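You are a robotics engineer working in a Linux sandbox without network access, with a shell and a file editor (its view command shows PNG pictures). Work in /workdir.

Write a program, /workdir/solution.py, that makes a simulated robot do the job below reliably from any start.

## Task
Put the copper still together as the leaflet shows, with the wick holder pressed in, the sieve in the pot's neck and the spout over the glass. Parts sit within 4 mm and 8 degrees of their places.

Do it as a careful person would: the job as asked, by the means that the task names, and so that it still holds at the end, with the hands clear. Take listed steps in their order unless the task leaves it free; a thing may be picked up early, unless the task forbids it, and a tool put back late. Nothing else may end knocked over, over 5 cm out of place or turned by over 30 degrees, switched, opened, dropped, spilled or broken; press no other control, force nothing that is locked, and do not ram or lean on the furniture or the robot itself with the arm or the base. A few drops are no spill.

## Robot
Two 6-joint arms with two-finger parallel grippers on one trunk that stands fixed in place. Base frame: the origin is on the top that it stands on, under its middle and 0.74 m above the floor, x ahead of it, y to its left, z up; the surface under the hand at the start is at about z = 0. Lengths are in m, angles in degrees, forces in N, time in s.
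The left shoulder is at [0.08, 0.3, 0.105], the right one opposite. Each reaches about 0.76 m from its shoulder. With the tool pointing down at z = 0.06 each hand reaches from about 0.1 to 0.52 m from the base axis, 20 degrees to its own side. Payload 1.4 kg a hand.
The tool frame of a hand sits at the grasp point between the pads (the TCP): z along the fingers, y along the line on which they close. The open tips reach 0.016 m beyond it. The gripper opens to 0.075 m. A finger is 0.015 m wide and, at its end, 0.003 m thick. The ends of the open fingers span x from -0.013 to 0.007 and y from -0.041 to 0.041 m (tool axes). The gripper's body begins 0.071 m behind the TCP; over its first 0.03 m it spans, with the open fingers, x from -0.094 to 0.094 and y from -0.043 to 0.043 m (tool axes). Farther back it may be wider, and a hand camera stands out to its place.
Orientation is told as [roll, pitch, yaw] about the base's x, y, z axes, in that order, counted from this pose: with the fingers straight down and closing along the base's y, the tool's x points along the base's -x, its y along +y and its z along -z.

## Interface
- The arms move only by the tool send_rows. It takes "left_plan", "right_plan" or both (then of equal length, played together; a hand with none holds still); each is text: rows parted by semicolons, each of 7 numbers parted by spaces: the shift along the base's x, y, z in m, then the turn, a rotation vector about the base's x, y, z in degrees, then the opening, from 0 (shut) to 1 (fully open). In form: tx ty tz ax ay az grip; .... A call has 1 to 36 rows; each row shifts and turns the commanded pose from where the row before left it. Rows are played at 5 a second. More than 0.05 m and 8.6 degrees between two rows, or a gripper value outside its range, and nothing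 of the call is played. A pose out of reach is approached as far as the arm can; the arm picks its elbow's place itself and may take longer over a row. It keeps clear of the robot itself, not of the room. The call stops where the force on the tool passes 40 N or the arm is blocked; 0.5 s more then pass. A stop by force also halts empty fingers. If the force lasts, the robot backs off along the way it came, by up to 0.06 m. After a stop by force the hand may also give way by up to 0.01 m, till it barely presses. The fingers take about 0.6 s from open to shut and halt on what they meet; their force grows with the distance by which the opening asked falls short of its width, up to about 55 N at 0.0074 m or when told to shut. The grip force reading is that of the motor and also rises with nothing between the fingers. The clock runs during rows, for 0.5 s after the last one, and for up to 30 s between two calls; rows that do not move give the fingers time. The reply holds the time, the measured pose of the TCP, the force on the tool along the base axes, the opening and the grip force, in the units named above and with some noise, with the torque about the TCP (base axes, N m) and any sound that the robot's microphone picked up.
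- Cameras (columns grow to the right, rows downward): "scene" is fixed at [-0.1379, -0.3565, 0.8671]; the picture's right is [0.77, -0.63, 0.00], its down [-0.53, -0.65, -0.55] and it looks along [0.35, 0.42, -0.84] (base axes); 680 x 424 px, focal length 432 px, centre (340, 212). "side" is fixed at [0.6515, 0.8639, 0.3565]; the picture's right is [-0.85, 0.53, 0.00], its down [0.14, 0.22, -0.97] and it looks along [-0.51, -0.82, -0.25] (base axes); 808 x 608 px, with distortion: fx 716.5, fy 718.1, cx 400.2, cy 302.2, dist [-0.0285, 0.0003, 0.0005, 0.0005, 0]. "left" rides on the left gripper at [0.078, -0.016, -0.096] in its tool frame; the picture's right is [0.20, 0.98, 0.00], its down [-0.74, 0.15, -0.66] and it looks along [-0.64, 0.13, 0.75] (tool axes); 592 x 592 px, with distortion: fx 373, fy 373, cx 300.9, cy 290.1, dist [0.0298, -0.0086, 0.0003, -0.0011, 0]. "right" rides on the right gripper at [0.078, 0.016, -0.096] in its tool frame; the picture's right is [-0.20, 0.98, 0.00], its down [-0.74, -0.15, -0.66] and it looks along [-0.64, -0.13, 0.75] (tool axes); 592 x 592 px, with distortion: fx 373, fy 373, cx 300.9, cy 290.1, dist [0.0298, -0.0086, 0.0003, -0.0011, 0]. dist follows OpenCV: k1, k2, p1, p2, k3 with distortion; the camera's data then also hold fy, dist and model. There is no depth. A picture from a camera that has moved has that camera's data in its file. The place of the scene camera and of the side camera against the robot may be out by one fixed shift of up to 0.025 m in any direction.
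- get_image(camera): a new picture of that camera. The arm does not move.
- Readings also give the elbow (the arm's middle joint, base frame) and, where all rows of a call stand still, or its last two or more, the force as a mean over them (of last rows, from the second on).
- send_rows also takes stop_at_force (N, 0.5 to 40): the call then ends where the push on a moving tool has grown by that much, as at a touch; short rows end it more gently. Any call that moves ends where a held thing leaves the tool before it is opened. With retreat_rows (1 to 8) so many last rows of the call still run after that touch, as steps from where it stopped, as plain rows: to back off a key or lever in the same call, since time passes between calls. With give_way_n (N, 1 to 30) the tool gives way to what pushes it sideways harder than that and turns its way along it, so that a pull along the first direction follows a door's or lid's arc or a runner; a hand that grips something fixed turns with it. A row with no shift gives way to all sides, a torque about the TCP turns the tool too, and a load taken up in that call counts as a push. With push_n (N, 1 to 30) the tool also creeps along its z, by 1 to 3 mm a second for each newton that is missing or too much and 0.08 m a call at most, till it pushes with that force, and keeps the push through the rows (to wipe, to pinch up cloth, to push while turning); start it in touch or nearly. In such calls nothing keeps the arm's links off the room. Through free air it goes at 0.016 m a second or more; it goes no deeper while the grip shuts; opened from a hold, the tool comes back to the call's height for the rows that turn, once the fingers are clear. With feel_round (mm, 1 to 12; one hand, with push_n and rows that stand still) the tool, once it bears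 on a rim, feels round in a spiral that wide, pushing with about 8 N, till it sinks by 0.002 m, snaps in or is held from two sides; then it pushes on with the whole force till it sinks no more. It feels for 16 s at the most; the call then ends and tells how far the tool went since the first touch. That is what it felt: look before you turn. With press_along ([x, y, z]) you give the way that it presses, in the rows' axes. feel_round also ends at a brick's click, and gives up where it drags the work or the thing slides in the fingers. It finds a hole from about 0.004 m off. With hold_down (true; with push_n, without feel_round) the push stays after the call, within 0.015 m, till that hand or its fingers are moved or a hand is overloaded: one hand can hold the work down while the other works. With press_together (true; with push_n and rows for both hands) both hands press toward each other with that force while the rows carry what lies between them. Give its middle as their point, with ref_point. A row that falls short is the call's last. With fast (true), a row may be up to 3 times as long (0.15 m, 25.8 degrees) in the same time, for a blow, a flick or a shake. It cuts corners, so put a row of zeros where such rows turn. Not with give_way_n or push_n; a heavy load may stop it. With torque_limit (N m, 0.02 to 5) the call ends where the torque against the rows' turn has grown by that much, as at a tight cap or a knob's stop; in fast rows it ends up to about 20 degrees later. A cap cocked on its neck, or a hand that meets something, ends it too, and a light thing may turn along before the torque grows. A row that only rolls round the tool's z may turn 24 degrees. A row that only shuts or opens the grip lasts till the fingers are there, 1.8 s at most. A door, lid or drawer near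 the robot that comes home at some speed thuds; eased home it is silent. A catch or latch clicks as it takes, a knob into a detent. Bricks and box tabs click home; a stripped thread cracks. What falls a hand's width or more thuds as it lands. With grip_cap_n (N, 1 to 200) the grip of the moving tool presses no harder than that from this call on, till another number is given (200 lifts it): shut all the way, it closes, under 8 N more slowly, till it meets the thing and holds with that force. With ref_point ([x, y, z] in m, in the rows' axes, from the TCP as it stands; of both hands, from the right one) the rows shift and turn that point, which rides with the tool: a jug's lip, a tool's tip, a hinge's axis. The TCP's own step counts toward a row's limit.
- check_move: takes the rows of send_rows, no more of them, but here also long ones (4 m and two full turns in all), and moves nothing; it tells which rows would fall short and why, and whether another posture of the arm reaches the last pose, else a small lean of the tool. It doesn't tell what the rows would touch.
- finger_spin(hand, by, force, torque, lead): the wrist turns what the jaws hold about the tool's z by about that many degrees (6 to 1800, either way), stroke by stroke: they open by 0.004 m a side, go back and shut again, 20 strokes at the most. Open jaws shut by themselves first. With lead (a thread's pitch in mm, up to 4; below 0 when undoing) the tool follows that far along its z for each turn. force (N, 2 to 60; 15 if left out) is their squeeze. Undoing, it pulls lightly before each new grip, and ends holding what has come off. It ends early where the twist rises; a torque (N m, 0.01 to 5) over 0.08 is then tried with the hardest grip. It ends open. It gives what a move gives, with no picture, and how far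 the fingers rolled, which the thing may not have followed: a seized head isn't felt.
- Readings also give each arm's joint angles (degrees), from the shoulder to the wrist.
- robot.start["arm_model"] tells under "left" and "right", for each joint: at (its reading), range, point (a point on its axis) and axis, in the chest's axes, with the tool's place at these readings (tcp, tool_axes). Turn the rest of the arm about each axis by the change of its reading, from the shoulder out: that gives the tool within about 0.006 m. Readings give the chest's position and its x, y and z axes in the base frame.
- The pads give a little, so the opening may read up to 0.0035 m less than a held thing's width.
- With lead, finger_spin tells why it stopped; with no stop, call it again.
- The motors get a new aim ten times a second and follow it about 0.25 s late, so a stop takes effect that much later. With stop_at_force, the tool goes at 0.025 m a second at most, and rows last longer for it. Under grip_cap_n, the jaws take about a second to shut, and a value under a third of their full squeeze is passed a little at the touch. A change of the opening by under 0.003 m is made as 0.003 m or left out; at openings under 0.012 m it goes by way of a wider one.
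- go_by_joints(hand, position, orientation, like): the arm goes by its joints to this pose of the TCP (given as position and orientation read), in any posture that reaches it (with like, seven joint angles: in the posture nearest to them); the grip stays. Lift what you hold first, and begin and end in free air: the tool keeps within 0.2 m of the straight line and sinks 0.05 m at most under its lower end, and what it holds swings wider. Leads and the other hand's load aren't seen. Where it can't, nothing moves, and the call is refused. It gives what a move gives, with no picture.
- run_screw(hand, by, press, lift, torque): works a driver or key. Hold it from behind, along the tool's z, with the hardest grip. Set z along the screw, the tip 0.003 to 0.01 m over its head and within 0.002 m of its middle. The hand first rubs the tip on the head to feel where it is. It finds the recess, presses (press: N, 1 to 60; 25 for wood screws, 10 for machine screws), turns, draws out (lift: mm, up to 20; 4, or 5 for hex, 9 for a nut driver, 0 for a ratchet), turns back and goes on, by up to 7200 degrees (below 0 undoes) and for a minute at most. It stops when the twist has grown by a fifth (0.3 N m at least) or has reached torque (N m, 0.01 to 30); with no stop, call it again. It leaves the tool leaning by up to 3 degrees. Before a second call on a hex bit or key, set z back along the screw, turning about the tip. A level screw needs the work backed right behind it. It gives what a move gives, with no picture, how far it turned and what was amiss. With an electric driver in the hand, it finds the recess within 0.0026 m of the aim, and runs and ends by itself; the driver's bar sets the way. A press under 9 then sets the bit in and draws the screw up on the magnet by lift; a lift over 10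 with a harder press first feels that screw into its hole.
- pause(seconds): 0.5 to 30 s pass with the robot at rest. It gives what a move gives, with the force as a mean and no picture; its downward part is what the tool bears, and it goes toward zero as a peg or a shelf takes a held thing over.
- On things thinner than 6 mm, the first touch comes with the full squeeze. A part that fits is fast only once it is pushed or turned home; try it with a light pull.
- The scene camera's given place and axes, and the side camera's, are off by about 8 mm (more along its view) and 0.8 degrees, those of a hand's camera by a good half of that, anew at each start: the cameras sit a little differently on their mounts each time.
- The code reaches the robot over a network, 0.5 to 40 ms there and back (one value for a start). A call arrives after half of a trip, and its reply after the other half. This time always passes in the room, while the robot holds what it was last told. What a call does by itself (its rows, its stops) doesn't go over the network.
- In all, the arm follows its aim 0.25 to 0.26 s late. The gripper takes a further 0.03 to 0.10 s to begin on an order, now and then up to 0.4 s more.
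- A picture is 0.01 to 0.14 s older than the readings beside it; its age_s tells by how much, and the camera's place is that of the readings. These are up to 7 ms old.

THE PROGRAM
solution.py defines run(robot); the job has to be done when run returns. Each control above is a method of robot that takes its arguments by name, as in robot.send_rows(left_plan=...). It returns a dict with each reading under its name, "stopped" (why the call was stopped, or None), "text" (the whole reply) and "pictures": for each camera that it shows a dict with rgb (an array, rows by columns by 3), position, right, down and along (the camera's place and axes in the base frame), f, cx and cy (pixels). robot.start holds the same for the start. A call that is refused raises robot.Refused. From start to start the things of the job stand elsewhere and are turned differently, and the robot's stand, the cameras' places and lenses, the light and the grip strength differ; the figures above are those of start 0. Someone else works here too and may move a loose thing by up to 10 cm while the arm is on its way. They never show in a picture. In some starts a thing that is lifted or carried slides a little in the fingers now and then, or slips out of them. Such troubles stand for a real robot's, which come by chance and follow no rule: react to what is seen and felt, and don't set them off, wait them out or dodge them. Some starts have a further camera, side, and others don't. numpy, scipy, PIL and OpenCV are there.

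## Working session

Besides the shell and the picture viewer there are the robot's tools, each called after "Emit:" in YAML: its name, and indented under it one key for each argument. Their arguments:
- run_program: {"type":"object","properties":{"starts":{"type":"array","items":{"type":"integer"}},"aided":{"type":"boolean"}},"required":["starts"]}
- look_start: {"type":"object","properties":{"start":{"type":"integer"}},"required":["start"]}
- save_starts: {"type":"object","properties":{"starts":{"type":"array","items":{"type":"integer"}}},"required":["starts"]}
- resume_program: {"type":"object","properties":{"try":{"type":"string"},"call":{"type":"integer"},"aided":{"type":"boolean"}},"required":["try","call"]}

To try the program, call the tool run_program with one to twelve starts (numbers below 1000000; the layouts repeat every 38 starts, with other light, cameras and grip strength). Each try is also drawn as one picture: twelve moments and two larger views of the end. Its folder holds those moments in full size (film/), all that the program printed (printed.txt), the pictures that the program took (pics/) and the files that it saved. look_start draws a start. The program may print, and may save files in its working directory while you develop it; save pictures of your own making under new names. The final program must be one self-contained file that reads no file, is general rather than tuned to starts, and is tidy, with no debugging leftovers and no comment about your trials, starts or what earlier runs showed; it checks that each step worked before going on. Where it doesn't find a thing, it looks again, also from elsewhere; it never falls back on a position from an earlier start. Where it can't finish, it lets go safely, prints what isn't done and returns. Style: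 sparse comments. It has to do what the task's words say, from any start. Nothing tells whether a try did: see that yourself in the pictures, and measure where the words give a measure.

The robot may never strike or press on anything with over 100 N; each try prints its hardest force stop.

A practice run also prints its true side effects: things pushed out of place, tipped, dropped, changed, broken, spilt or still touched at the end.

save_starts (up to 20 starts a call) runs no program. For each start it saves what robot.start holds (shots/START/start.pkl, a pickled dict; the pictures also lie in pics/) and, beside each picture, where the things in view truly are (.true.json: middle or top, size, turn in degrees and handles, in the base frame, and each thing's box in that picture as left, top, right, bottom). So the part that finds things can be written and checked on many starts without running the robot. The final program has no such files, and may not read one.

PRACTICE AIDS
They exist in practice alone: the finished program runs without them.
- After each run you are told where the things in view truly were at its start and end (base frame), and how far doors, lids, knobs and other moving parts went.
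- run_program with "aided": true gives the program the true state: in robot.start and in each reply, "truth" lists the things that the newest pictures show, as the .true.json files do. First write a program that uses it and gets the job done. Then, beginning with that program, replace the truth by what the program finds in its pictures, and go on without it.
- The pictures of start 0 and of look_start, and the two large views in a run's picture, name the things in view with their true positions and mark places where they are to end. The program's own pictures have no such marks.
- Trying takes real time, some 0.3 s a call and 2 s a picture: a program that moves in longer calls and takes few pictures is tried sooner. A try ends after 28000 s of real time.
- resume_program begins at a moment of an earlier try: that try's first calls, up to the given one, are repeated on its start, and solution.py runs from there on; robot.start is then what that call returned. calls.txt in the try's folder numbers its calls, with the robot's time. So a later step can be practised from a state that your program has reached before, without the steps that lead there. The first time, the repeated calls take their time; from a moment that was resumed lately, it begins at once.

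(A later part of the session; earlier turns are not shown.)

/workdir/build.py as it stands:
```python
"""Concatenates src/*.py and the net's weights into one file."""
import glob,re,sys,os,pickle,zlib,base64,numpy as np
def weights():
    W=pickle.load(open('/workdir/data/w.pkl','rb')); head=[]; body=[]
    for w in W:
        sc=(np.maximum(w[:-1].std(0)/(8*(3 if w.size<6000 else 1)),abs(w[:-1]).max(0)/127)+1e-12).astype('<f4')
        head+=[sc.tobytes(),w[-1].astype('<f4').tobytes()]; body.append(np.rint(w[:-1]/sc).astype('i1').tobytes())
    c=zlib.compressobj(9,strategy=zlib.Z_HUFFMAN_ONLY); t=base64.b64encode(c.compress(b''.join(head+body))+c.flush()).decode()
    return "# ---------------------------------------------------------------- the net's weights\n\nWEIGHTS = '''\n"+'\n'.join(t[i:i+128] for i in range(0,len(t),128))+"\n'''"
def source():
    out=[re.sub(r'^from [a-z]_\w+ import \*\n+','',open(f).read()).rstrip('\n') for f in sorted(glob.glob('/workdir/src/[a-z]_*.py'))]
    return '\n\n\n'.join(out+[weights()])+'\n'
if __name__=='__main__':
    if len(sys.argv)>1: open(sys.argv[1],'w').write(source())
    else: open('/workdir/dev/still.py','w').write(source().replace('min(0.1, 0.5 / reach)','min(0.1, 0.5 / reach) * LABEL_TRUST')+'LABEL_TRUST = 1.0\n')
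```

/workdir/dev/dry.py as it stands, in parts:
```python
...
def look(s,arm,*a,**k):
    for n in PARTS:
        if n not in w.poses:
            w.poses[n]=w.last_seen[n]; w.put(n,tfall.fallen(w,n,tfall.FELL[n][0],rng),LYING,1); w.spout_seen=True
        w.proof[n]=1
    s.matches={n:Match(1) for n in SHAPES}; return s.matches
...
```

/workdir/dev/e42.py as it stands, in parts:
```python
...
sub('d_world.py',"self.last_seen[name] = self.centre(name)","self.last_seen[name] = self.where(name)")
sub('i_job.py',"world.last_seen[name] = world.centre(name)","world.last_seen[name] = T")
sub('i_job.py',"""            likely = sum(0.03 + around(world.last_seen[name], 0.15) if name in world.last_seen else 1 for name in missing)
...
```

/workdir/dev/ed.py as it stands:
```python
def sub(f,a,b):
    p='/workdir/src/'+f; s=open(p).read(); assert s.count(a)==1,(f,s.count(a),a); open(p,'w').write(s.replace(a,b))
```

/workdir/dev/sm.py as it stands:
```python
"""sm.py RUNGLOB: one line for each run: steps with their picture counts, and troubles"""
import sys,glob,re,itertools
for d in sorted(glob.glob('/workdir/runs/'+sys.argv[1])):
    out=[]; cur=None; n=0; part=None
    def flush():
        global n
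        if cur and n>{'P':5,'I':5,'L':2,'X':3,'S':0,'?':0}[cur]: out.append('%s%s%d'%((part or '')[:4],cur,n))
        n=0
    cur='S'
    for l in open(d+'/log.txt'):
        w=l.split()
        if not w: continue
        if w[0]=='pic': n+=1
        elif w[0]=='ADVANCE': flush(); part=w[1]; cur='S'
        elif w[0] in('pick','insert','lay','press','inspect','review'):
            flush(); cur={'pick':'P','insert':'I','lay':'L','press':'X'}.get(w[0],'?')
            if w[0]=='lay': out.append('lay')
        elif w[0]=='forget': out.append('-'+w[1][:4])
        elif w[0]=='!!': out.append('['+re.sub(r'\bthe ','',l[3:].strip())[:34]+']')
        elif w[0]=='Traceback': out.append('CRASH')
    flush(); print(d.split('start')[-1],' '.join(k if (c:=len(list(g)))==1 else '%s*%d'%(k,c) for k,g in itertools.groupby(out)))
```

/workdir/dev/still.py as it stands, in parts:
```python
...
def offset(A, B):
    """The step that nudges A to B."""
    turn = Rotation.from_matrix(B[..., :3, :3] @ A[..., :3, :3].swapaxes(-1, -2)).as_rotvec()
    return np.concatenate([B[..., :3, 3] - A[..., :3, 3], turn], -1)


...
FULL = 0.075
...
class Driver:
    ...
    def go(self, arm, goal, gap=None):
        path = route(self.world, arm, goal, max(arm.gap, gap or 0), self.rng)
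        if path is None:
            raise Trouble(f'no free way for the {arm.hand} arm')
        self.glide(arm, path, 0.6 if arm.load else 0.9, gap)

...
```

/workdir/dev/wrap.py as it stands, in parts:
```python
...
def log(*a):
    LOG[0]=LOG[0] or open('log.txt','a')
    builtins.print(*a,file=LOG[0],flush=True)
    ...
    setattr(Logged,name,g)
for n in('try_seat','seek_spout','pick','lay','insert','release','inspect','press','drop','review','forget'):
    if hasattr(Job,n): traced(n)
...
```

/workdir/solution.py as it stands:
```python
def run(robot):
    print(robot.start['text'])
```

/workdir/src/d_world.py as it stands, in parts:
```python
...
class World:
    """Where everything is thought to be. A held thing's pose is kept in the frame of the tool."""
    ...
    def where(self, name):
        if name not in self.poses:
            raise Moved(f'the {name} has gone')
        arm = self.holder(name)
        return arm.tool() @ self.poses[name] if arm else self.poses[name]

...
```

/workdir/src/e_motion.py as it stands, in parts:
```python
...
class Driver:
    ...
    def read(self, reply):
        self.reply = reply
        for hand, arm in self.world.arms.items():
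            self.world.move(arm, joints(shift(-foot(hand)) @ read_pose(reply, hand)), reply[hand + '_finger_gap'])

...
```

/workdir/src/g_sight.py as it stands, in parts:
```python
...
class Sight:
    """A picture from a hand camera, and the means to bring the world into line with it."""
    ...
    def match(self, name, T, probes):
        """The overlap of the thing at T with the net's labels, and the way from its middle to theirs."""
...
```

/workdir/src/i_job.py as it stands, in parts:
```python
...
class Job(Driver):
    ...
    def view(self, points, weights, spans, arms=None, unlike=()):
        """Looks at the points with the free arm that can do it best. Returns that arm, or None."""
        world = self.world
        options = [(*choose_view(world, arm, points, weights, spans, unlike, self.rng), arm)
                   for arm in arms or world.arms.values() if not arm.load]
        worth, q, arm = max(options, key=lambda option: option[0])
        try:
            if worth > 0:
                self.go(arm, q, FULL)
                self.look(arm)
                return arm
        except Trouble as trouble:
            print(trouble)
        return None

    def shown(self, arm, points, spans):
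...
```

Emit:
resume_program:
  try: "039_start240"
  call: 497

```text
start 240: the program ran to its end; ended at 814 s after 0 calls; force stops 0; side effects: none; picture: runs/041_start240/film.png
truly, at the start (base frame, m): spirit burner middle [0.197, -0.01, 0.015], turned -177.0 degrees; iron trivet middle [0.467, 0.034, 0.034], turned 169.0 degrees; copper pot middle [0.5, 0.312, 0.045], turned 146.0 degrees; herb sieve middle [0.225, 0.22, 0.019], turned 134.0 degrees; copper column middle [0.348, 0.31, 0.029], turned 78.0 degrees; copper onion dome middle [0.477, 0.162, 0.037], turned -30.0 degrees; small glass middle [0.148, -0.24, 0.02], turned -111.0 degrees; copper cooling pail middle [0.377, -0.443, 0.045], turned 74.0 degrees; copper coil middle [0.211, -0.467, 0.024], turned -95.0 degrees; swan neck pipe middle [0.47, -0.335, 0.077], turned -90.0 degrees; round thermometer middle [0.332, -0.222, 0.015], turned 88.0 degrees; wick holder middle [0.179, -0.307, 0.011], turned 140.0 degrees; leaflet middle [0.649, -0.05, 0.133], turned -90.0 degrees
truly, at the end (base frame, m): spirit burner middle [0.33, 0.026, 0.035], turned -147.0 degrees; iron trivet middle [0.33, 0.024, 0.054], turned 150.0 degrees; copper pot middle [0.33, 0.023, 0.125], turned 100.0 degrees; herb sieve middle [0.33, 0.024, 0.169], turned 75.0 degrees; copper column middle [0.33, 0.024, 0.187], turned -90.0 degrees; copper onion dome middle [0.33, 0.023, 0.24], turned -72.0 degrees; small glass middle [0.329, -0.17, 0.04], turned 134.0 degrees; copper cooling pail middle [0.329, -0.119, 0.115], turned -90.0 degrees; copper coil middle [0.33, -0.106, 0.135], turned -165.0 degrees; swan neck pipe middle [0.33, -0.041, 0.251], turned -90.0 degrees; round thermometer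 middle [0.332, -0.222, 0.015], turned 88.0 degrees; wick holder middle [0.33, 0.026, 0.055], turned -150.0 degrees
t: 814.2
left_position: [0.1223, 0.4147, 0.1801]
left_orientation: [1.7, -15.7, 60.5]
left_contact_force: [-0.6, 0.4, -0.4]
left_ft_torque: [0.01, -0.03, -0.03]
left_finger_gap: 0.0749
left_grasp_force: 0.0
left_joint angles: [-59.2, -33.2, 0.0, 114.3, 83.3, 92.1, 1.3]
left_elbow: [-0.004, 0.1929, 0.3259]
right_position: [0.1944, 0.0521, 0.2832]
right_orientation: [-19.0, -33.2, 134.0]
right_contact_force: [1.5, 1.2, 0.7]
right_ft_torque: [-0.07, 0.06, -0.04]
right_finger_gap: 0.0749
right_grasp_force: 0.1
right_joint angles: [65.1, 7.7, 0.0, 63.7, 76.8, 68.6, -57.0]
right_elbow: [0.083, -0.25, 0.3667]
right joints allow a turn about the tool's z of: [180.0, -60.0]
chest position: [0.0001, -0.0, 0.1051]
chest axes: [[1.0, 0.0, 0.0], [0.0, 1.0, 0.0], [0.0, 0.0, 1.0]]
```

```bash
cd /workdir/dev; cat > e43.py <<'EOF'
from ed import sub
sub('i_job.py',"""        worth, q, arm = max(options, key=lambda option: option[0])
        try:
            if worth > 0:
                self.go(arm, q, FULL)
                self.look(arm)
                return arm
        except Trouble as trouble:
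            print(trouble)
        return None
""","""        for worth, q, arm in sorted(options, key=lambda option: -option[0]):
            try:
                if worth > 0:
                    self.go(arm, q, FULL)
                    self.look(arm)
                    return arm
            except Trouble as trouble:
                print(trouble)
        return None
""")
EOF
python3 e43.py; cd ..; python3 build.py; cd dev; python3 - <<'EOF'
import re
s=open('wrap.py').read()
s=s.replace("for n in('try_seat','seek_spout','pick','lay','insert','release','inspect','press','drop','review','forget'):","""_forget=World.forget
def forgot(w,name):
    log('  FORGET',name); _forget(w,name)
World.forget=forgot
_knocked=Sight.knocked
def knocked(s,name,old):
    f=_knocked(s,name,old)
    if f: log('  KNOCKED',name,'%.2f -> %.2f'%(old.score,f.match.score),1e3*offset(s.world.where(name),f.pose)[:3])
    return f
Sight.knocked=knocked
for n in('try_seat','seek_spout','pick','lay','insert','release','inspect','press','drop'):""")
open('wrap.py','w').write(s)
EOF
python3 dry.py sieve; cat ../tmp/kl.log; cd ..; printf "import sys; sys.path.insert(0,'/workdir/dev')\nfrom wrap import run\n" > solution.py
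```

```text
213 320 24.6 ['burner', 'wick', 'trivet', 'pot', 'sieve', 'column', 'dome', 'glass', 'pail', 'coil', 'pipe', 'thermometer']
040_start240 143 qa 0.40 {'coil': 9, 'wick': 3, 'leaf': 1, 'ther': 4} ther90:130/0.06 wick90:45/0.05 ther90:4/0.11 90s
040_start242 119 qa 0.36 {'coil': 5, 'colu': 5, 'wick': 7, 'glas': 3, 'pot': 1, 'dome': 3, 'pail': 1} 80s
040_start244 172 qa 0.36 {'coil': 9, 'wick': 4, 'leaf': 3, 'colu': 8, 'pipe': 1, 'boar': 2, 'burn': 1} 111s
040_start248 141 qa 0.34 {'coil': 11, 'wick': 12, 'boar': 1, 'leaf': 5, 'colu': 1} coil90:77/0.18 93s
040_start249 136 qa 0.36 {'coil': 7, 'wick': 12, 'ther': 2, 'leaf': 5, 'dome': 1} 86s
040_start250 142 qa 0.40 {'coil': 6, 'wick': 13, 'glas': 1, 'leaf': 6, 'ther': 6, 'boar': 4, 'colu': 1} 87s
040_start251 136 qa 0.36 {'coil': 4, 'ther': 1, 'wick': 14, 'leaf': 2} 74s
040_start252 125 qa 0.40 {'coil': 11, 'ther': 7, 'wick': 10, 'boar': 7, 'leaf': 5} 61s
```

```bash
cd /workdir; mv data/new/*.pkl data/; ls data/*.pkl | wc -l; cat dev/hog.py | head -60
```

```text
146
"""hog.py WORKER [START]: trains the shared weights; ../tmp/lr.txt holds 'lr first last' (linear decay between those steps)"""
from train import *
k=int(sys.argv[1]); os.nice(19); SH='/workdir/tmp/shared.f32'; sizes=[(a+1,b) for a,b in shapes()]; ends=np.cumsum([a*b for a,b in sizes])
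if len(sys.argv)>2: np.concatenate([w.ravel() for w in pickle.load(open(sys.argv[2],'rb'))]+[[0]]).astype(F).tofile(SH)
mem=np.asarray(np.memmap(SH,F,'r+')); W=[mem[e-a*b:e].reshape(a,b) for (a,b),e in zip(sizes,ends)]
def mapped(f):
    b='/workdir/tmp/bin/'+os.path.basename(f)
    if not os.path.exists(b+'.idx'):
        D=pickle.load(open(f,'rb')); at=0; tmp='%s.%d'%(b,k)
        with open(tmp,'wb') as o:
            for d in D:
                for key in('jpg','png'): x=d[key].ravel(); o.write(x.tobytes()); d[key]=(at,at+len(x)); at+=len(x)
        os.replace(tmp,b); pickle.dump(D,open(tmp,'wb')); os.replace(tmp,b+'.idx')
    D=pickle.load(open(b+'.idx','rb')); m=np.asarray(np.memmap(b,'u1','r'))
    for d in D:
        for key in('jpg','png'): d[key]=m[d[key][0]:d[key][1]]
    return D
os.makedirs('/workdir/tmp/bin',exist_ok=True)
rng=np.random.default_rng(); have={}; M=[0*w for w in W]; S=[0*w for w in W]; E=[w.copy() for w in W]; it=0; run=[]
while True:
    if it%500==0:
        files=sorted(glob.glob('/workdir/data/s[0-9]*.pkl')+glob.glob('/workdir/data/j0*.pkl'))
        if set(files)!=set(have):
            have={f:have.get(f) or mapped(f) for f in files}; D=[d for f in files for d in have[f]]
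            feeds=[(Feed(D,rng,160),4),(Feed(D,rng,192),3),(Feed(D,rng,160),4),(Feed(D,rng,320),1)]; print(len(D),'pictures',flush=True)
    if it%50==0: lr,first,last=map(float,open('/workdir/tmp/lr.txt').read().split())
    if mem[-1]>=last: break
    it+=1; mem[-1]+=1; G=None; C=[w.copy() for w in W]
    for feed,count in feeds:
        loss,g=grads(C,*feed.batch(count),rng); run.append(loss); G=g if G is None else [a+b for a,b in zip(G,g)]
    gn=np.sqrt(sum((g*g).sum() for g in G)); ref=gn if it==1 else .98*ref+.02*min(gn,2*ref); G=[g*F(min(1,1.5*ref/gn)) for g in G]
    a=F(lr*min(1,it/60)*min(1,(last-mem[-1])/(last-first)+.01))
    for i,(w,g,m,s) in enumerate(zip(W,G,M,S)):
        m*=.93; m+=.07*g; s*=.99; s+=.01*g*g; ad=m/(np.sqrt(s/(1-.99**it))+1e-12)
        if i<len(W)-1: w[:-1]-=a*(ortho(.93*m[:-1]+.07*g[:-1])*F(max(1,w.shape[1]/w.shape[0])**.5)+.012*w[:-1]); w[-1]-=.3*a*ad[-1]
        else: w-=.4*a*ad
        E[i]+=.005*(w-E[i])
    if it%500==0 and k==0: pickle.dump(E,open('/workdir/data/ema.tmp','wb')); os.replace('/workdir/data/ema.tmp','/workdir/data/ema.pkl')
    if it%2000==0: print(int(mem[-1]),'%.4f'%np.mean(run),flush=True); run=[]
if k==0: pickle.dump(E,open('/workdir/data/ema.pkl','wb'))
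```

Emit:
run_program:
  starts: [253,254,255,256,257,258,259,260]
  aided: true

```text
start 253: the program ran to its end; ended at 1156 s after 680 calls; force stops 0; side effects: none; picture: runs/042_start253/film.png
truly, at the start (base frame, m): spirit burner middle [0.453, -0.069, 0.015], turned 88.0 degrees; iron trivet middle [0.172, 0.162, 0.034], turned 17.0 degrees; copper pot middle [0.422, 0.199, 0.045], turned -117.0 degrees; herb sieve middle [0.413, 0.091, 0.019], turned 115.0 degrees; copper column middle [0.227, 0.047, 0.029], turned -79.0 degrees; copper onion dome middle [0.265, 0.396, 0.037], turned 95.0 degrees; small glass middle [0.145, -0.142, 0.02], turned 85.0 degrees; copper cooling pail middle [0.379, -0.443, 0.045], turned 67.0 degrees; copper coil middle [0.198, -0.434, 0.024], turned -118.0 degrees; swan neck pipe middle [0.47, -0.435, 0.077], turned -90.0 degrees; round thermometer middle [0.448, -0.169, 0.016], turned -166.0 degrees; wick holder middle [0.429, -0.562, 0.011], turned -56.0 degrees
truly, at the end (base frame, m): spirit burner middle [0.329, -0.074, 0.035], turned 118.0 degrees; iron trivet middle [0.331, -0.075, 0.054], turned -90.0 degrees; copper pot middle [0.331, -0.075, 0.125], turned 64.0 degrees; herb sieve middle [0.517, -0.276, 0.012], turned 130.0 degrees; copper column middle [0.541, -0.313, 0.024], turned -176.0 degrees; copper onion dome middle [0.544, -0.451, 0.026], turned 24.0 degrees; small glass middle [0.331, -0.271, 0.04], turned -111.0 degrees; copper cooling pail middle [0.33, -0.219, 0.115], turned -91.0 degrees; copper coil middle [0.33, -0.206, 0.135], turned 68.0 degrees; swan neck pipe middle [0.297, -0.096, 0.026], turned 6.0 degrees; round thermometer middle [0.178, -0.334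, 0.015], turned -141.0 degrees; wick holder middle [0.329, -0.074, 0.055], turned 174.0 degrees
t 1156 calls 680 pics 220 cpu 238 MB 297 todo ['sieve', 'column', 'dome']

start 254: the program ran to its end; ended at 736 s after 449 calls; force stops 0; side effects: none; picture: runs/042_start254/film.png
truly, at the start (base frame, m): spirit burner middle [0.439, 0.206, 0.015], turned 23.0 degrees; iron trivet middle [0.143, 0.045, 0.034], turned -96.0 degrees; copper pot middle [0.474, 0.314, 0.045], turned -167.0 degrees; herb sieve middle [0.29, 0.225, 0.019], turned -131.0 degrees; copper column middle [0.501, 0.098, 0.029], turned -5.0 degrees; copper onion dome middle [0.291, 0.349, 0.037], turned -16.0 degrees; small glass middle [0.531, -0.305, 0.02], turned 140.0 degrees; copper cooling pail middle [0.459, -0.035, 0.045], turned 88.0 degrees; copper coil middle [0.174, -0.014, 0.024], turned 147.0 degrees; swan neck pipe middle [0.47, -0.285, 0.077], turned -90.0 degrees; round thermometer middle [0.23, -0.279, 0.01], turned -61.0 degrees; wick holder middle [0.425, -0.183, 0.011], turned -170.0 degrees; leaflet middle [0.649, 0.0, 0.133], turned -90.0 degrees
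truly, at the end (base frame, m): spirit burner middle [0.329, 0.075, 0.035], turned 128.0 degrees; iron trivet middle [0.33, 0.075, 0.054], turned -90.0 degrees; copper pot middle [0.33, 0.075, 0.125], turned 150.0 degrees; herb sieve middle [0.33, 0.075, 0.169], turned -176.0 degrees; copper column middle [0.33, 0.076, 0.187], turned 55.0 degrees; copper onion dome middle [0.33, 0.076, 0.24], turned -27.0 degrees; small glass middle [0.329, -0.122, 0.04], turned -144.0 degrees; copper cooling pail middle [0.33, -0.068, 0.115], turned -88.0 degrees; copper coil middle [0.33, -0.055, 0.135], turned -170.0 degrees; swan neck pipe middle [0.33, 0.011, 0.251], turned -90.0 degrees; round thermometer middle [0.329, 0.076, 0.316], turned 166.0 degrees; wick holder middle [0.329, 0.075, 0.055], turned 67.0 degrees
t 736 calls 449 pics 136 cpu 132 MB 223 todo []

start 255: the program ran to its end; ended at 665 s after 444 calls; force stops 0; side effects: none; picture: runs/042_start255/film.png
truly, at the start (base frame, m): spirit burner middle [0.144, 0.077, 0.015], turned 101.0 degrees; iron trivet middle [0.199, 0.381, 0.034], turned 132.0 degrees; copper pot middle [0.44, 0.421, 0.045], turned 104.0 degrees; herb sieve middle [0.49, 0.117, 0.019], turned 66.0 degrees; copper column middle [0.204, 0.518, 0.029], turned 117.0 degrees; copper onion dome middle [0.297, 0.25, 0.037], turned 169.0 degrees; small glass middle [0.189, -0.01, 0.02], turned -66.0 degrees; copper cooling pail middle [0.346, -0.244, 0.045], turned -115.0 degrees; copper coil middle [0.478, -0.008, 0.024], turned -156.0 degrees; swan neck pipe middle [0.47, -0.235, 0.077], turned -90.0 degrees; round thermometer middle [0.148, -0.141, 0.016], turned -116.0 degrees; wick holder middle [0.361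, -0.36, 0.011], turned -15.0 degrees; leaflet middle [0.649, 0.05, 0.133], turned -90.0 degrees
truly, at the end (base frame, m): spirit burner middle [0.331, 0.125, 0.035], turned -153.0 degrees; iron trivet middle [0.33, 0.124, 0.054], turned 150.0 degrees; copper pot middle [0.329, 0.123, 0.125], turned 44.0 degrees; herb sieve middle [0.329, 0.123, 0.169], turned 83.0 degrees; copper column middle [0.33, 0.123, 0.187], turned 86.0 degrees; copper onion dome middle [0.33, 0.123, 0.24], turned -160.0 degrees; small glass middle [0.33, -0.07, 0.04], turned -49.0 degrees; copper cooling pail middle [0.329, -0.019, 0.115], turned -90.0 degrees; copper coil middle [0.329, -0.006, 0.135], turned 103.0 degrees; swan neck pipe middle [0.33, 0.059, 0.251], turned -90.0 degrees; round thermometer middle [0.33, 0.124, 0.316], turned 107.0 degrees; wick holder middle [0.331, 0.125, 0.055], turned -178.0 degrees
t 665 calls 444 pics 130 cpu 82 MB 194 todo []

start 256: the program ran to its end; ended at 806 s after 525 calls; force stops 0; side effects: none; picture: runs/042_start256/film.png
truly, at the start (base frame, m): spirit burner middle [0.494, 0.139, 0.015], turned 70.0 degrees; iron trivet middle [0.289, 0.287, 0.034], turned 75.0 degrees; copper pot middle [0.576, 0.264, 0.045], turned -83.0 degrees; herb sieve middle [0.102, 0.065, 0.019], turned -41.0 degrees; copper column middle [0.254, 0.41, 0.029], turned -70.0 degrees; copper onion dome middle [0.39, 0.151, 0.037], turned 47.0 degrees; small glass middle [0.34, -0.475, 0.02], turned -5.0 degrees; copper cooling pail middle [0.341, -0.3, 0.045], turned -81.0 degrees; copper coil middle [0.181, -0.491, 0.024], turned 158.0 degrees; swan neck pipe middle [0.47, -0.335, 0.077], turned -90.0 degrees; round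 thermometer middle [0.478, -0.137, 0.016], turned 89.0 degrees; wick holder middle [0.432, -0.275, 0.011], turned -94.0 degrees; leaflet middle [0.649, -0.05, 0.133], turned -90.0 degrees
truly, at the end (base frame, m): spirit burner middle [0.331, 0.025, 0.035], turned 56.0 degrees; iron trivet middle [0.33, 0.025, 0.054], turned 30.0 degrees; copper pot middle [0.329, 0.025, 0.125], turned -96.0 degrees; herb sieve middle [0.329, 0.026, 0.169], turned -26.0 degrees; copper column middle [0.33, 0.025, 0.187], turned 155.0 degrees; copper onion dome middle [0.33, 0.025, 0.24], turned 58.0 degrees; small glass middle [0.331, -0.17, 0.04], turned 27.0 degrees; copper cooling pail middle [0.33, -0.118, 0.115], turned -90.0 degrees; copper coil middle [0.33, -0.105, 0.135], turned 105.0 degrees; swan neck pipe middle [0.33, -0.04, 0.251], turned -90.0 degrees; round thermometer middle [0.329, 0.026, 0.316], turned 90.0 degrees; wick holder middle [0.331, 0.025, 0.055], turned -146.0 degrees
t 806 calls 525 pics 161 cpu 158 MB 221 todo []

start 257: the program ran to its end; ended at 693 s after 466 calls; force stops 0; side effects: none; picture: runs/042_start257/film.png
truly, at the start (base frame, m): spirit burner middle [0.412, 0.306, 0.015], turned 7.0 degrees; iron trivet middle [0.169, 0.174, 0.034], turned -115.0 degrees; copper pot middle [0.482, 0.19, 0.045], turned -172.0 degrees; herb sieve middle [0.169, -0.003, 0.019], turned -139.0 degrees; copper column middle [0.442, -0.221, 0.029], turned 165.0 degrees; copper onion dome middle [0.351, 0.113, 0.037], turned 13.0 degrees; small glass middle [0.216, -0.475, 0.02], turned 159.0 degrees; copper cooling pail middle [0.336, -0.432, 0.045], turned 109.0 degrees; copper coil middle [0.208, -0.305, 0.024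], turned -96.0 degrees; swan neck pipe middle [0.47, -0.435, 0.077], turned -90.0 degrees; round thermometer middle [0.482, -0.308, 0.016], turned -93.0 degrees; wick holder middle [0.391, -0.326, 0.011], turned 30.0 degrees; leaflet middle [0.631, -0.17, 0.133], turned -91.0 degrees
truly, at the end (base frame, m): spirit burner middle [0.331, -0.075, 0.035], turned -39.0 degrees; iron trivet middle [0.33, -0.075, 0.054], turned 150.0 degrees; copper pot middle [0.33, -0.074, 0.125], turned 141.0 degrees; herb sieve middle [0.329, -0.074, 0.169], turned -171.0 degrees; copper column middle [0.329, -0.074, 0.187], turned 106.0 degrees; copper onion dome middle [0.33, -0.074, 0.24], turned 9.0 degrees; small glass middle [0.33, -0.27, 0.04], turned -129.0 degrees; copper cooling pail middle [0.331, -0.218, 0.115], turned -89.0 degrees; copper coil middle [0.33, -0.205, 0.135], turned 61.0 degrees; swan neck pipe middle [0.33, -0.139, 0.251], turned -90.0 degrees; round thermometer middle [0.329, -0.074, 0.316], turned 14.0 degrees
t 693 calls 466 pics 135 cpu 104 MB 271 todo []

start 258: the program ran to its end; ended at 629 s after 428 calls; force stops 0; side effects: none; picture: runs/042_start258/film.png
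truly, at the start (base frame, m): spirit burner middle [0.248, 0.225, 0.015], turned 41.0 degrees; iron trivet middle [0.206, 0.066, 0.034], turned 163.0 degrees; copper pot middle [0.559, 0.399, 0.045], turned -1.0 degrees; herb sieve middle [0.335, 0.338, 0.019], turned -1.0 degrees; copper column middle [0.471, 0.006, 0.029], turned 12.0 degrees; copper onion dome middle [0.509, 0.526, 0.037], turned -107.0 degrees; small glass middle [0.092, -0.155, 0.02], turned 89.0 degrees; copper cooling pail middle [0.385, -0.192, 0.045], turned 116.0 degrees; copper coil middle [0.197, -0.119, 0.024], turned 31.0 degrees; swan neck pipe middle [0.47, -0.235, 0.077], turned -90.0 degrees; round thermometer middle [0.235, -0.031, 0.016], turned -67.0 degrees; wick holder middle [0.438, 0.11, 0.011], turned -167.0 degrees; leaflet middle [0.648, 0.025, 0.133], turned -90.0 degrees
truly, at the end (base frame, m): spirit burner middle [0.33, 0.124, 0.035], turned 40.0 degrees; iron trivet middle [0.33, 0.125, 0.054], turned 150.0 degrees; copper pot middle [0.329, 0.125, 0.125], turned -47.0 degrees; herb sieve middle [0.329, 0.124, 0.169], turned -48.0 degrees; copper column middle [0.329, 0.125, 0.187], turned 45.0 degrees; copper onion dome middle [0.329, 0.126, 0.24], turned -178.0 degrees; small glass middle [0.331, -0.071, 0.04], turned 0.0 degrees; copper cooling pail middle [0.329, -0.018, 0.115], turned -94.0 degrees; copper coil middle [0.33, -0.005, 0.135], turned -155.0 degrees; swan neck pipe middle [0.329, 0.06, 0.251], turned -89.0 degrees; round thermometer middle [0.328, 0.126, 0.316], turned -97.0 degrees; wick holder middle [0.33, 0.124, 0.055], turned 121.0 degrees
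t 629 calls 428 pics 130 cpu 83 MB 262 todo []

start 259: the program ran to its end; ended at 739 s after 491 calls; force stops 0; side effects: none; picture: runs/042_start259/film.png
truly, at the start (base frame, m): spirit burner middle [0.187, 0.042, 0.015], turned -100.0 degrees; iron trivet middle [0.191, 0.264, 0.034], turned 19.0 degrees; copper pot middle [0.517, 0.29, 0.045], turned 102.0 degrees; herb sieve middle [0.415, 0.167, 0.019], turned 57.0 degrees; copper column middle [0.403, 0.324, 0.029], turned -102.0 degrees; copper onion dome middle [0.39, 0.473, 0.037], turned 52.0 degrees; small glass middle [0.467, -0.117, 0.02], turned 55.0 degrees; copper cooling pail middle [0.352, -0.389, 0.045], turned -49.0 degrees; copper coil middle [0.141, -0.463, 0.024], turned 160.0 degrees; swan neck pipe middle [0.47, -0.335, 0.077], turned -90.0 degrees; round thermometer middle [0.411, -0.198, 0.016], turned 107.0 degrees; wick holder middle [0.315, -0.486, 0.011], turned 88.0 degrees; leaflet middle [0.624, -0.123, 0.133], turned -93.0 degrees
truly, at the end (base frame, m): spirit burner middle [0.33, 0.025, 0.035], turned 109.0 degrees; iron trivet middle [0.33, 0.025, 0.054], turned -90.0 degrees; copper pot middle [0.329, 0.025, 0.125], turned 56.0 degrees; herb sieve middle [0.328, 0.025, 0.169], turned 25.0 degrees; copper column middle [0.329, 0.024, 0.187], turned 178.0 degrees; copper onion dome middle [0.329, 0.025, 0.24], turned -29.0 degrees; small glass middle [0.33, -0.17, 0.04], turned 55.0 degrees; copper cooling pail middle [0.33, -0.118, 0.115], turned -91.0 degrees; copper coil middle [0.33, -0.104, 0.135], turned 85.0 degrees; swan neck pipe middle [0.329, -0.04, 0.251], turned -90.0 degrees; round thermometer middle [0.329, 0.026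, 0.316], turned -23.0 degrees; leaflet middle [0.624, -0.123, 0.133], turned -93.0 degrees
t 739 calls 491 pics 148 cpu 105 MB 207 todo []

start 260: the program ran to its end; ended at 702 s after 442 calls; force stops 0; side effects: none; picture: runs/042_start260/film.png
truly, at the start (base frame, m): spirit burner middle [0.262, 0.168, 0.015], turned 89.0 degrees; iron trivet middle [0.201, 0.036, 0.034], turned 109.0 degrees; copper pot middle [0.575, 0.305, 0.045], turned -6.0 degrees; herb sieve middle [0.432, 0.294, 0.019], turned 130.0 degrees; copper column middle [0.45, 0.031, 0.029], turned 169.0 degrees; copper onion dome middle [0.435, 0.15, 0.037], turned 22.0 degrees; small glass middle [0.308, -0.545, 0.02], turned 154.0 degrees; copper cooling pail middle [0.487, -0.138, 0.045], turned 94.0 degrees; copper coil middle [0.16, -0.154, 0.024], turned -63.0 degrees; swan neck pipe middle [0.47, -0.335, 0.077], turned -90.0 degrees; round thermometer middle [0.337, -0.288, 0.016], turned -49.0 degrees; wick holder middle [0.29, -0.229, 0.011], turned -169.0 degrees; leaflet middle [0.649, -0.05, 0.133], turned -90.0 degrees
truly, at the end (base frame, m): spirit burner middle [0.33, 0.025, 0.035], turned -167.0 degrees; iron trivet middle [0.33, 0.025, 0.054], turned 150.0 degrees; copper pot middle [0.329, 0.025, 0.125], turned -61.0 degrees; herb sieve middle [0.329, 0.024, 0.169], turned 85.0 degrees; copper column middle [0.329, 0.025, 0.187], turned -137.0 degrees; copper onion dome middle [0.329, 0.025, 0.24], turned -2.0 degrees; small glass middle [0.329, -0.17, 0.04], turned -146.0 degrees; copper cooling pail middle [0.329, -0.119, 0.115], turned -90.0 degrees; copper coil middle [0.33, -0.105, 0.135], turned 176.0 degrees; swan neck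 pipe middle [0.329, -0.04, 0.251], turned -90.0 degrees; round thermometer middle [0.329, 0.026, 0.316], turned -49.0 degrees; wick holder middle [0.33, 0.025, 0.055], turned 103.0 degrees
t 702 calls 442 pics 132 cpu 93 MB 192 todo []
```

```bash
cd /workdir; python3 build.py solution.py; grep -n "ADVANCE\|!!\|FORGET\|KNOCK\|SOUND\|STOP\|plan\|REACH" runs/042_start253/log.txt | cut -c1-170 | tail -120
```

```text
197:ADVANCE coil call 357 t 525 cpu 69
198:  plan coil right w 49 gap 63 d 0 lay lean None 9 0.4s
203:ADVANCE coil call 365 t 544 cpu 70
204:  plan coil right w 18 gap 32 d 10 seat lean 33 60 0.1s
210:ADVANCE coil call 376 t 559 cpu 74
211:  plan coil right w 20 gap 34 d 0 seat lean None 60 0.0s
220:ADVANCE coil call 393 t 588 cpu 79
221:ADVANCE pipe call 393 t 588 cpu 79
222:  plan pipe right w 10 gap 24 d 2 seat lean 65 65 0.3s
228:ADVANCE pipe call 407 t 609 cpu 81
229:  plan pipe right w 12 gap 26 d 0 seat lean None 65 0.0s
239:ADVANCE pipe call 427 t 637 cpu 85
240:ADVANCE thermometer call 427 t 637 cpu 85
241:  plan thermometer right w 30 gap 44 d 8 seat lean 53 52 0.3s
247:ADVANCE thermometer call 442 t 662 cpu 87
248:  plan thermometer right w 30 gap 44 d 0 seat lean None 53 0.1s
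253:   SOUND ['heard: thud']
254:   SOUND ['heard: thud']
257:!! the thermometer has slid in the fingers
258:ADVANCE thermometer call 455 t 681 cpu 90
259:  plan thermometer right w 30 gap 44 d 0 seat lean None 58 0.1s
265:   SOUND ['heard: thud, thud, thud, thud']
267:ADVANCE thermometer call 468 t 697 cpu 91
269:  FORGET thermometer
274:  FORGET pipe
275:  FORGET dome
280:  FORGET pot
282:ADVANCE pot call 478 t 723 cpu 97
286:  FORGET pot
287:  FORGET column
289:  FORGET sieve
295:  FORGET dome
301:  FORGET pot
313:  FORGET trivet
345:ADVANCE trivet call 583 t 971 cpu 176
346:  plan trivet right w 10 gap 24 d 3 seat lean 73 8 0.1s
351:ADVANCE trivet call 593 t 992 cpu 181
352:  plan trivet right w 12 gap 26 d 0 seat lean None 7 0.0s
359:ADVANCE trivet call 607 t 1018 cpu 184
360:ADVANCE pot call 607 t 1018 cpu 184
361:  plan pot right w 48 gap 62 d 10 seat lean 52 68 0.1s
366:ADVANCE pot call 618 t 1035 cpu 188
367:  plan pot right w 48 gap 62 d 0 seat lean None 68 0.0s
385:  FORGET sieve
387:ADVANCE pot call 675 t 1112 cpu 201
388:ADVANCE sieve call 675 t 1112 cpu 201
392:  FORGET sieve
394:  plan sieve right w 40 gap 48 d 10 lay lean 28 67 1.3s
396:!! no free way for the right arm
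397:ADVANCE sieve call 679 t 1124 cpu 205
398:  plan sieve right w 40 gap 48 d 10 lay lean 28 69 1.4s
400:!! no free way for the right arm
401:ADVANCE sieve call 679 t 1124 cpu 206
402:  plan sieve right w 40 gap 48 d 10 lay lean 28 65 1.4s
404:!! no free way for the right arm
405:ADVANCE sieve call 679 t 1124 cpu 208
406:  plan sieve right w 40 gap 48 d 10 lay lean 28 66 1.3s
408:!! no free way for the right arm
409:ADVANCE sieve call 679 t 1124 cpu 209
410:  plan sieve right w 40 gap 48 d 10 lay lean 28 69 1.3s
412:!! no free way for the right arm
413:ADVANCE sieve call 679 t 1124 cpu 210
414:  plan sieve right w 40 gap 48 d 10 lay lean 28 81 1.4s
416:!! no free way for the right arm
417:ADVANCE sieve call 679 t 1124 cpu 212
418:  plan sieve right w 40 gap 48 d 10 lay lean 28 56 1.4s
420:!! no free way for the right arm
421:ADVANCE sieve call 679 t 1124 cpu 213
422:  plan sieve right w 40 gap 48 d 10 lay lean 28 60 1.4s
424:!! no free way for the right arm
425:ADVANCE sieve call 679 t 1124 cpu 214
426:  plan sieve right w 40 gap 48 d 10 lay lean 28 49 1.4s
428:!! no free way for the right arm
429:ADVANCE sieve call 679 t 1124 cpu 216
430:  plan sieve right w 40 gap 48 d 10 lay lean 28 69 1.4s
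432:!! no free way for the right arm
433:ADVANCE sieve call 679 t 1124 cpu 217
434:  plan sieve right w 40 gap 48 d 10 lay lean 28 67 1.5s
436:!! no free way for the right arm
437:ADVANCE sieve call 679 t 1124 cpu 219
438:  plan sieve right w 40 gap 48 d 10 lay lean 28 52 1.4s
440:!! no free way for the right arm
441:ADVANCE sieve call 679 t 1124 cpu 220
442:  plan sieve right w 40 gap 48 d 10 lay lean 28 57 1.5s
444:!! no free way for the right arm
445:ADVANCE sieve call 679 t 1124 cpu 222
446:  plan sieve right w 40 gap 48 d 10 lay lean 28 67 1.5s
448:!! no free way for the right arm
449:ADVANCE sieve call 679 t 1124 cpu 223
450:  plan sieve right w 40 gap 48 d 10 lay lean 28 50 1.4s
452:!! no free way for the right arm
453:ADVANCE sieve call 679 t 1124 cpu 224
454:  plan sieve right w 40 gap 48 d 10 lay lean 28 54 1.4s
456:!! no free way for the right arm
457:ADVANCE sieve call 679 t 1124 cpu 226
458:  plan sieve right w 40 gap 48 d 10 lay lean 28 65 1.4s
460:!! no free way for the right arm
461:ADVANCE sieve call 679 t 1124 cpu 227
462:  plan sieve right w 40 gap 48 d 10 lay lean 28 38 1.4s
464:!! no free way for the right arm
465:ADVANCE sieve call 679 t 1124 cpu 229
466:  plan sieve right w 40 gap 48 d 10 lay lean 28 48 1.5s
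468:!! no free way for the right arm
469:ADVANCE sieve call 679 t 1124 cpu 230
470:  plan sieve right w 40 gap 48 d 10 lay lean 28 72 1.5s
472:!! no free way for the right arm
473:ADVANCE sieve call 679 t 1124 cpu 232
474:  plan sieve right w 40 gap 48 d 10 lay lean 28 58 1.5s
476:!! no free way for the right arm
477:ADVANCE sieve call 679 t 1124 cpu 233
478:  plan sieve right w 40 gap 48 d 10 lay lean 28 68 1.5s
480:!! no free way for the right arm
481:ADVANCE sieve call 679 t 1124 cpu 235
482:  plan sieve right w 40 gap 48 d 10 lay lean 28 67 1.6s
484:!! no free way for the right arm
485:ADVANCE sieve call 679 t 1124 cpu 236
486:  plan sieve right w 40 gap 48 d 10 lay lean 28 52 1.6s
488:!! no free way for the right arm
489:!! gave up on the sieve
490:!! not in place: sieve, column, dome, glass, pail, coil, pipe, thermometer
```

```bash
cd /workdir/dev; python3 sm.py '042*' | cut -c1-400; python3 kicks.py '042*' 12 | cut -c1-300
```

```text
253 S13 lay*3 coilI6 pipe?4 [thermometer has slid in fingers] ther?1*5 pot?9 pot?43 pot?2*4 siev?2 [no free way for right arm]*24 [gave up on sieve] [not in place: sieve, column, dome,]
254 S15 [wick lies elsewhere] lay pailS2 lay pipe?4 ther?1*3 [still is put together] ther?1
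255 S10 wick?4 coil?1*2 pipe?4 [thermometer has slipped out of han] ther?4 ther?1*3 [still is put together] ther?1
256 S16 lay [pail has slid in fingers] lay*2 wick?8 [pot has slipped out of hand] pot?3 domeS1 pailS3 pipe?12 ther?1*3 [still is put together] ther?1
257 S10 lay*2 domeS1 lay pipe?4 pipe?1*2 ther?1*3 [still is put together] ther?1
258 S8 lay [pot has slipped out of hand] pot?2 pipe?8 ther?1*4 [still is put together] ther?1
259 S12 lay wick?4 [trivet lies elsewhere]*2 pailS3 coil?1 pipe?4 [thermometer has slid in fingers] [cannot tell how thermometer lies i] lay [thermometer has slid in fingers] lay ther?1*3 [still is put together] ther?1
260 S9 lay [left arm was stopped: out of reach] [glass lies elsewhere] glas?4 lay pipe?4 ther?1*4 [still is put together] ther?1
042_start253 134 insert thermometer ['triv 153mm -162(1)', 'pot 250mm 129(1)', 'siev 320mm 28(1)', 'colu 357mm -136(1)', 'dome 481mm -38(1)', 'pipe 231mm 95(1)']
8 {'insert burner': 8, 'insert wick': 8, 'insert trivet': 9, 'insert pot': 10, 'insert sieve': 8, 'insert column': 8, 'insert dome': 8, 'insert glass': 8, 'insert pail': 8, 'insert coil': 8, 'insert pipe': 8, 'insert thermometer': 12}
```

```bash
cd /workdir; sed -n 228,282p runs/042_start253/log.txt | cut -c1-230; awk '$1>=440 && $1<=470' runs/042_start253/trace.txt | cut -c1-200
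```

```text
ADVANCE pipe call 407 t 609 cpu 81
  plan pipe right w 12 gap 26 d 0 seat lean None 65 0.0s
  insert pipe 
  pic 121 c409 r 0.4s pipe:0.78/13362 dome:0.92/13117 | dome[14.1 -3.4  0.3]/0.1(0.0) pipe[13.2 -1.9 -0.1]/0.7(1.0)
  pic 122 c412 r 0.5s pipe:0.74/12930 dome:0.88/12759 | dome[14.1 -3.4  0.3]/0.1(0.0) pipe[12.  -2.7  0.1]/0.3(1.0)
  inspect pipe
  pic 123 c414 l 0.5s pipe:0.63/5647 ther:0.01/137 triv:0.09/121 dome:0.87/8578 coil:0.47/2609 | dome[14.1 -3.3  0.2]/0.1(0.0) pipe[12.1 -2.5  0.1]/0.6(1.0)
  pic 124 c421 r 0.5s pipe:0.74/13232 dome:0.83/12173 | dome[13.1 -3.3  0.3]/0.1(0.0) pipe[12.5 -2.2  0.4]/0.1(0.0)
  pic 125 c422 l 0.5s pipe:0.69/4889 ther:0.01/138 dome:0.84/7985 coil:0.44/2603 | dome[13.1 -3.2  0.2]/0.1(0.0) pipe[12.8 -2.   0.4]/0.3(0.0)
  release right 
  pic 126 c427 r 0.5s pipe:0.73/8399 dome:0.84/9227 | dome[13.1 -2.2  0.2]/0.1(0.0) pipe[14.3 -1.4 -0.4]/0.7(0.0)
ADVANCE pipe call 427 t 637 cpu 85
ADVANCE thermometer call 427 t 637 cpu 85
  plan thermometer right w 30 gap 44 d 8 seat lean 53 52 0.3s
  pick thermometer 
  pic 127 c430 r 0.5s pipe:0.00/0 ther:0.79/1792 glas:0.03/1179 | pipe[12.5 -2.9 -0.4]/0.1(0.0) ther[12.5 -4.3 -0.7]/0.0(0.0)
  pic 128 c432 r 0.6s pail:0.27/4393 pipe:0.00/0 ther:0.84/2626 colu:0.05/315 | pipe[12.5 -2.9 -0.5]/0.1(0.0) ther[12.4 -4.3 -0.7]/0.0(0.0)
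  pic 129 c436 r 0.5s pipe:0.00/0 ther:0.71/3568 | pipe[12.5 -2.9 -0.5]/0.1(0.0) ther[12.4 -4.3 -0.7]/0.0(0.0)
  pic 130 c442 r 0.4s pipe:0.00/0 ther:0.73/3574 | pipe[12.5 -2.9 -0.5]/0.1(0.0) ther[12.7 -5.2 -0.1]/1.8(2.0)
ADVANCE thermometer call 442 t 662 cpu 87
  plan thermometer right w 30 gap 44 d 0 seat lean None 53 0.1s
  insert thermometer 
  pic 131 c444 r 0.3s pipe:0.83/15546 ther:0.59/3320 | pipe[12.4 -2.8 -0.5]/0.0(0.0) ther[13.7 -2.3 -0.2]/0.2(1.0)
  pic 132 c447 r 0.3s pipe:0.80/14721 ther:0.50/3806 | pipe[12.3 -2.9 -0.5]/0.1(0.0) ther[13.9 -3.5 -0.3]/0.4(1.0)
  pic 133 c448 r 0.3s pipe:0.85/15238 ther:0.53/4171 | pipe[12.3 -2.9 -0.5]/0.1(0.0) ther[13.6 -3.3 -0.3]/1.1(1.0)
   SOUND ['heard: thud']
   SOUND ['heard: thud']
  pic 134 c452 r 0.4s pipe:0.00/16369 ther:0.15/3148 dome:0.00/9109 | pipe[ 45.3 -47.9 223.5]/0.1(88.0) ther[ 17.    1.9 -12.4]/0.5(7.0)
  pic 135 c453 r 0.3s pipe:0.00/17383 ther:0.63/4239 dome:0.00/9877 | pipe[ 45.3 -47.9 223.5]/0.1(88.0) ther[16.9  0.4  0.1]/6.3(7.0)
!! the thermometer has slid in the fingers
ADVANCE thermometer call 455 t 681 cpu 90
  plan thermometer right w 30 gap 44 d 0 seat lean None 58 0.1s
  insert thermometer 
  pic 136 c457 r 0.3s pipe:0.00/18150 ther:0.61/4140 dome:0.00/3989 | pipe[ 45.3 -47.9 223.5]/0.1(88.0) ther[16.5 -0.8  0.2]/0.8(3.0)
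  pic 137 c460 r 0.3s pipe:0.00/22869 ther:0.67/4381 dome:0.00/13591 | pipe[ 45.3 -47.9 223.5]/0.1(88.0) ther[16.6 -0.4 -0.2]/0.5(2.0)
  pic 138 c464 r 0.3s pipe:0.00/17605 ther:0.66/4176 dome:0.00/15945 | pipe[ 45.3 -47.9 223.5]/0.1(88.0) ther[15.7 -0.5  0.4]/0.1(2.0)
  release right 
   SOUND ['heard: thud, thud, thud, thud']
  pic 139 c468 r 0.4s pipe:0.00/17026 ther:0.00/1931 dome:0.00/12806 | pipe[ 46.3 -46.9 224.5]/0.1(87.0) ther[166.  254.7 298.9]/0.2(90.0)
ADVANCE thermometer call 468 t 697 cpu 91
  inspect thermometer 
  FORGET thermometer
  pic 140 c470 r 0.5s boar:0.42/6812 pipe:0.10/7165 ther:0.00/3404 pot:0.07/9202 colu:0.00/2946 dome:0.04/8011 coil:0.44/3468 | pipe[ 46.3 -46.9 224.5]/0.1(87.0)
  inspect dome
  pic 141 c472 l 0.5s boar:0.35/9888 pail:0.20/1678 pipe:0.00/3615 pot:0.06/12875 triv:0.00/943 colu:0.00/7511 dome:0.00/11978 | pipe[ 46.3 -46.9 224.5]/0.1(87.0)
  inspect pipe
  FORGET pipe
  FORGET dome
  pic 142 c474 r 0.4s boar:0.35/4829 burn:0.07/170 pipe:0.00/6270 pot:0.01/13242 triv:0.01/2235 colu:0.00/4043 dome:0.00/5342 | 
  inspect pot
  pic 143 c476 l 2.2s burn:0.33/1343 pot:0.05/20475 triv:0.02/5048 colu:0.02/9133 coil:0.32/1200 | 
  inspect column
  FORGET pot
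  pic 144 c478 l 1.1s pot:0.00/14589 triv:0.00/1707 colu:0.04/11720 coil:0.44/2308 | 
ADVANCE pot call 478 t 723 cpu 97
440 r 3 cmd [0. 0. 0. 0. 0. 0.] at [ 449.9 -175.4   29.4] [  6.6 -53.3  81.6] F [-1.4 -1.2  0.8] gap 28.5
441 r 6 cmd [ 0.6  0.1 29.7  0.  -0.4  0. ] at [ 449.3 -175.2   47.4] [  8.6 -53.   79.9] F [-0.5  0.6 -1.2] gap 28.5
443 r 29 cmd [-120.8   91.8  299.4   -4.4  -10.6  -42.9] at [331.2 -84.3 352.9] [  1.7 -50.   39.1] F [1.1 0.4 1.8] gap 28.5
445 r 4 cmd [  3.3  -2.2 -14.1  -0.5  -0.4   0.1] at [333.1 -85.8 338.9] [  1.9 -49.8  38.9] F [1.1 1.8 1.1] gap 28.5
446 r 3 cmd [0. 0. 0. 0. 0. 0.] at [333.1 -85.7 338.8] [  1.8 -49.8  39.2] F [0.4 0.  0.1] gap 29.1
449 r 3 cmd [ 0.9 -0.3 -3.3 -0.2 -1.4 -0.2] at [333.9 -85.1 334.8] [  0.9 -50.7  39.6] F [1.5 1.5 2. ] gap 29.1
450 r 6 cmd [-1.7  2.1 -8.3  0.5  0.4  0.8] at [335.9 -82.7 334.2] [  0.6 -52.5  40.4] F [ 0.1 -0.1  0.1] gap 30.0
451 r 7 cmd [-0.6 -3.5 -5.4 -0.5  0.7 -1.3] at [333.1 -85.2 327.2] [  0.8 -51.3  39.7] F [-0.3  0.8  0.7] gap 30.0
454 r 6 cmd [ 3.   2.2 28.7  0.3 -0.4 -0. ] at [334.  -84.8 353.4] [  0.9 -51.5  39.6] F [-0.9 -0.5 -1.3] gap 30.0
455 r 3 cmd [0. 0. 0. 0. 0. 0.] at [334.1 -84.8 353.4] [  0.9 -51.6  39.6] F [-1.2  0.  -0.5] gap 29.1
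456 r 16 cmd [  0.3   1.8 -15.8   5.7   1.3  31. ] at [336.3 -82.3 341.6] [ 14.1 -56.4  58.7] F [0.  0.1 1. ] gap 29.1
458 r 4 cmd [ 0.1 -2.7 -5.9 -0.2 -1.5 -0.7] at [333.6 -84.5 329. ] [ 14.7 -55.4  58.3] F [ 0.   0.  -1.1] gap 29.1
459 r 3 cmd [0. 0. 0. 0. 0. 0.] at [334.4 -84.8 328.4] [ 14.2 -55.4  58.5] F [1.3 0.6 1.5] gap 29.7
461 r 2 cmd [-3.1  4.  -0.8  0.9  0.8  0.6] at [334.  -82.3 327.1] [ 15.1 -55.7  58. ] F [0.9 0.2 1.1] gap 29.7
462 r 2 cmd [ 1.  -4.7  1.2 -0.8 -0.  -1.1] at [334.3 -83.6 326.8] [ 15.  -55.4  57.8] F [ 0.1 -0.4 -0.9] gap 29.7
463 r 6 cmd [  2.3   1.2 -10.9   0.2  -0.2   0. ] at [334.5 -83.8 319. ] [ 15.  -55.4  57.7] F [0.9 0.  0.7] gap 29.7
465 r 7 cmd [ -0.3  -0.1 -11.1  -0.    0.1   0. ] at [333.7 -84.5 307.5] [ 15.1 -55.4  57.6] F [0.6 0.4 0.7] gap 29.7
466 r 3 cmd [0. 0. 0. 0. 0. 0.] at [334.  -84.1 308.4] [ 14.8 -55.7  57.8] F [ 1.3 -0.9  1. ] gap 43.8
467 r 6 cmd [-13.6 -34.3  27.3   0.8  -0.    0.5] at [ 323.  -118.   334.4] [ 14.8 -56.   57.6] F [0.5 1.5 0.1] gap 43.8
469 r 20 cmd [-16.4   5.7  43.8  29.4  43.2 -86.4] at [ 307.2 -111.8  379. ] [ 46.8  -8.8 -48.5] F [ 0.7 -1.2 -1.3] gap 74.7
```

```bash
cd /workdir/dev; cat rv.py | head -60; python3 rv.py 042_start253 126,127,128,129,130,131,132,133,134 fit
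```

```text
"""rv.py RUN pic,pic,... [net|fit|both|redo]: overlays for the pictures of a run"""
import os,sys; os.environ.setdefault('OPENBLAS_NUM_THREADS','1')
from truth import *
import pickle,glob,mont
COL=np.random.default_rng(1).integers(40,255,(256,3)).astype('u1'); COL[0]=0; COL[1]=(60,60,60); COL[255]=255
def files(d): return [f for f in sorted(glob.glob(d+'/pics/*.png'),key=lambda f:int(f.split('/')[-1].split('_')[0])) if not f.split('/')[-1].startswith('000_') and 'scene' not in f]
def load(d,k,key='after'):
    l=pickle.load(open(d+'/looks/%03d.pkl'%k,'rb')); F=files(d); n=len(glob.glob(d+'/looks/*')); f=F[k-1+max(0,len(F)-n)]
    l['shot']['rgb']=cv2.imread(f)[:,:,::-1].copy(); w=pickle.loads(l[key]); return l,w,Sight(w,w.arms[l['hand']],l['shot'])
def draw(s,scale=1):
    im=cv2.resize(s.rgb[:,:,::-1],None,fx=scale,fy=scale,interpolation=cv2.INTER_CUBIC); w=s.world
    for o in s.outlines([n for n in w.poses if s.in_view(n)]+[0,1]):
        p=(s.project(apply(s.frame(o.body),o.points))+.5)*scale-.5
        for x,y in np.rint(p).astype(int): im[y:y+1+(scale>2),x:x+1+(scale>2)]=(0,255,0)
    return im
def net(s,scale=1): return cv2.resize(COL[s.labels],None,fx=2*scale,fy=2*scale,interpolation=cv2.INTER_NEAREST)
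if __name__=='__main__':
    d=glob.glob('/workdir/runs/*'+sys.argv[1])[-1]; mode=sys.argv[3] if len(sys.argv)>3 else 'fit'; ims=[]; tags=[]; zoom=sys.argv[4] if len(sys.argv)>4 else None
    for k in map(int,sys.argv[2].split(',')):
        l,w,s=load(d,k,'before' if mode=='redo' else 'after'); sc=3 if zoom else 1
        if mode=='redo': print(k,{n:round(m.score,2) for n,m in s.absorb([n for n in SHAPES if n not in l['done']]).items()})
        for im in ([draw(s,sc)] if mode!='net' else [])+([net(s,sc)] if mode in('net','both') else []):
            if zoom:
                c=s.project((w.centre(zoom) if zoom in w.poses else s.tool[:3,3])[None])[0]; h=int(sys.argv[5]) if len(sys.argv)>5 else 74
                im=cv2.getRectSubPix(im,(6*h,int(4.5*h)),tuple(map(float,c*sc)))
            ims.append(im[::-1,::-1].copy()); tags.append(str(k))
    n=len(ims); mont.mont(ims,2 if n<=4 else 3 if n<=9 and mode!='both' else 4,'/workdir/tmp/a.jpg',(592,448) if n<=4 else (444,336),tags)
```

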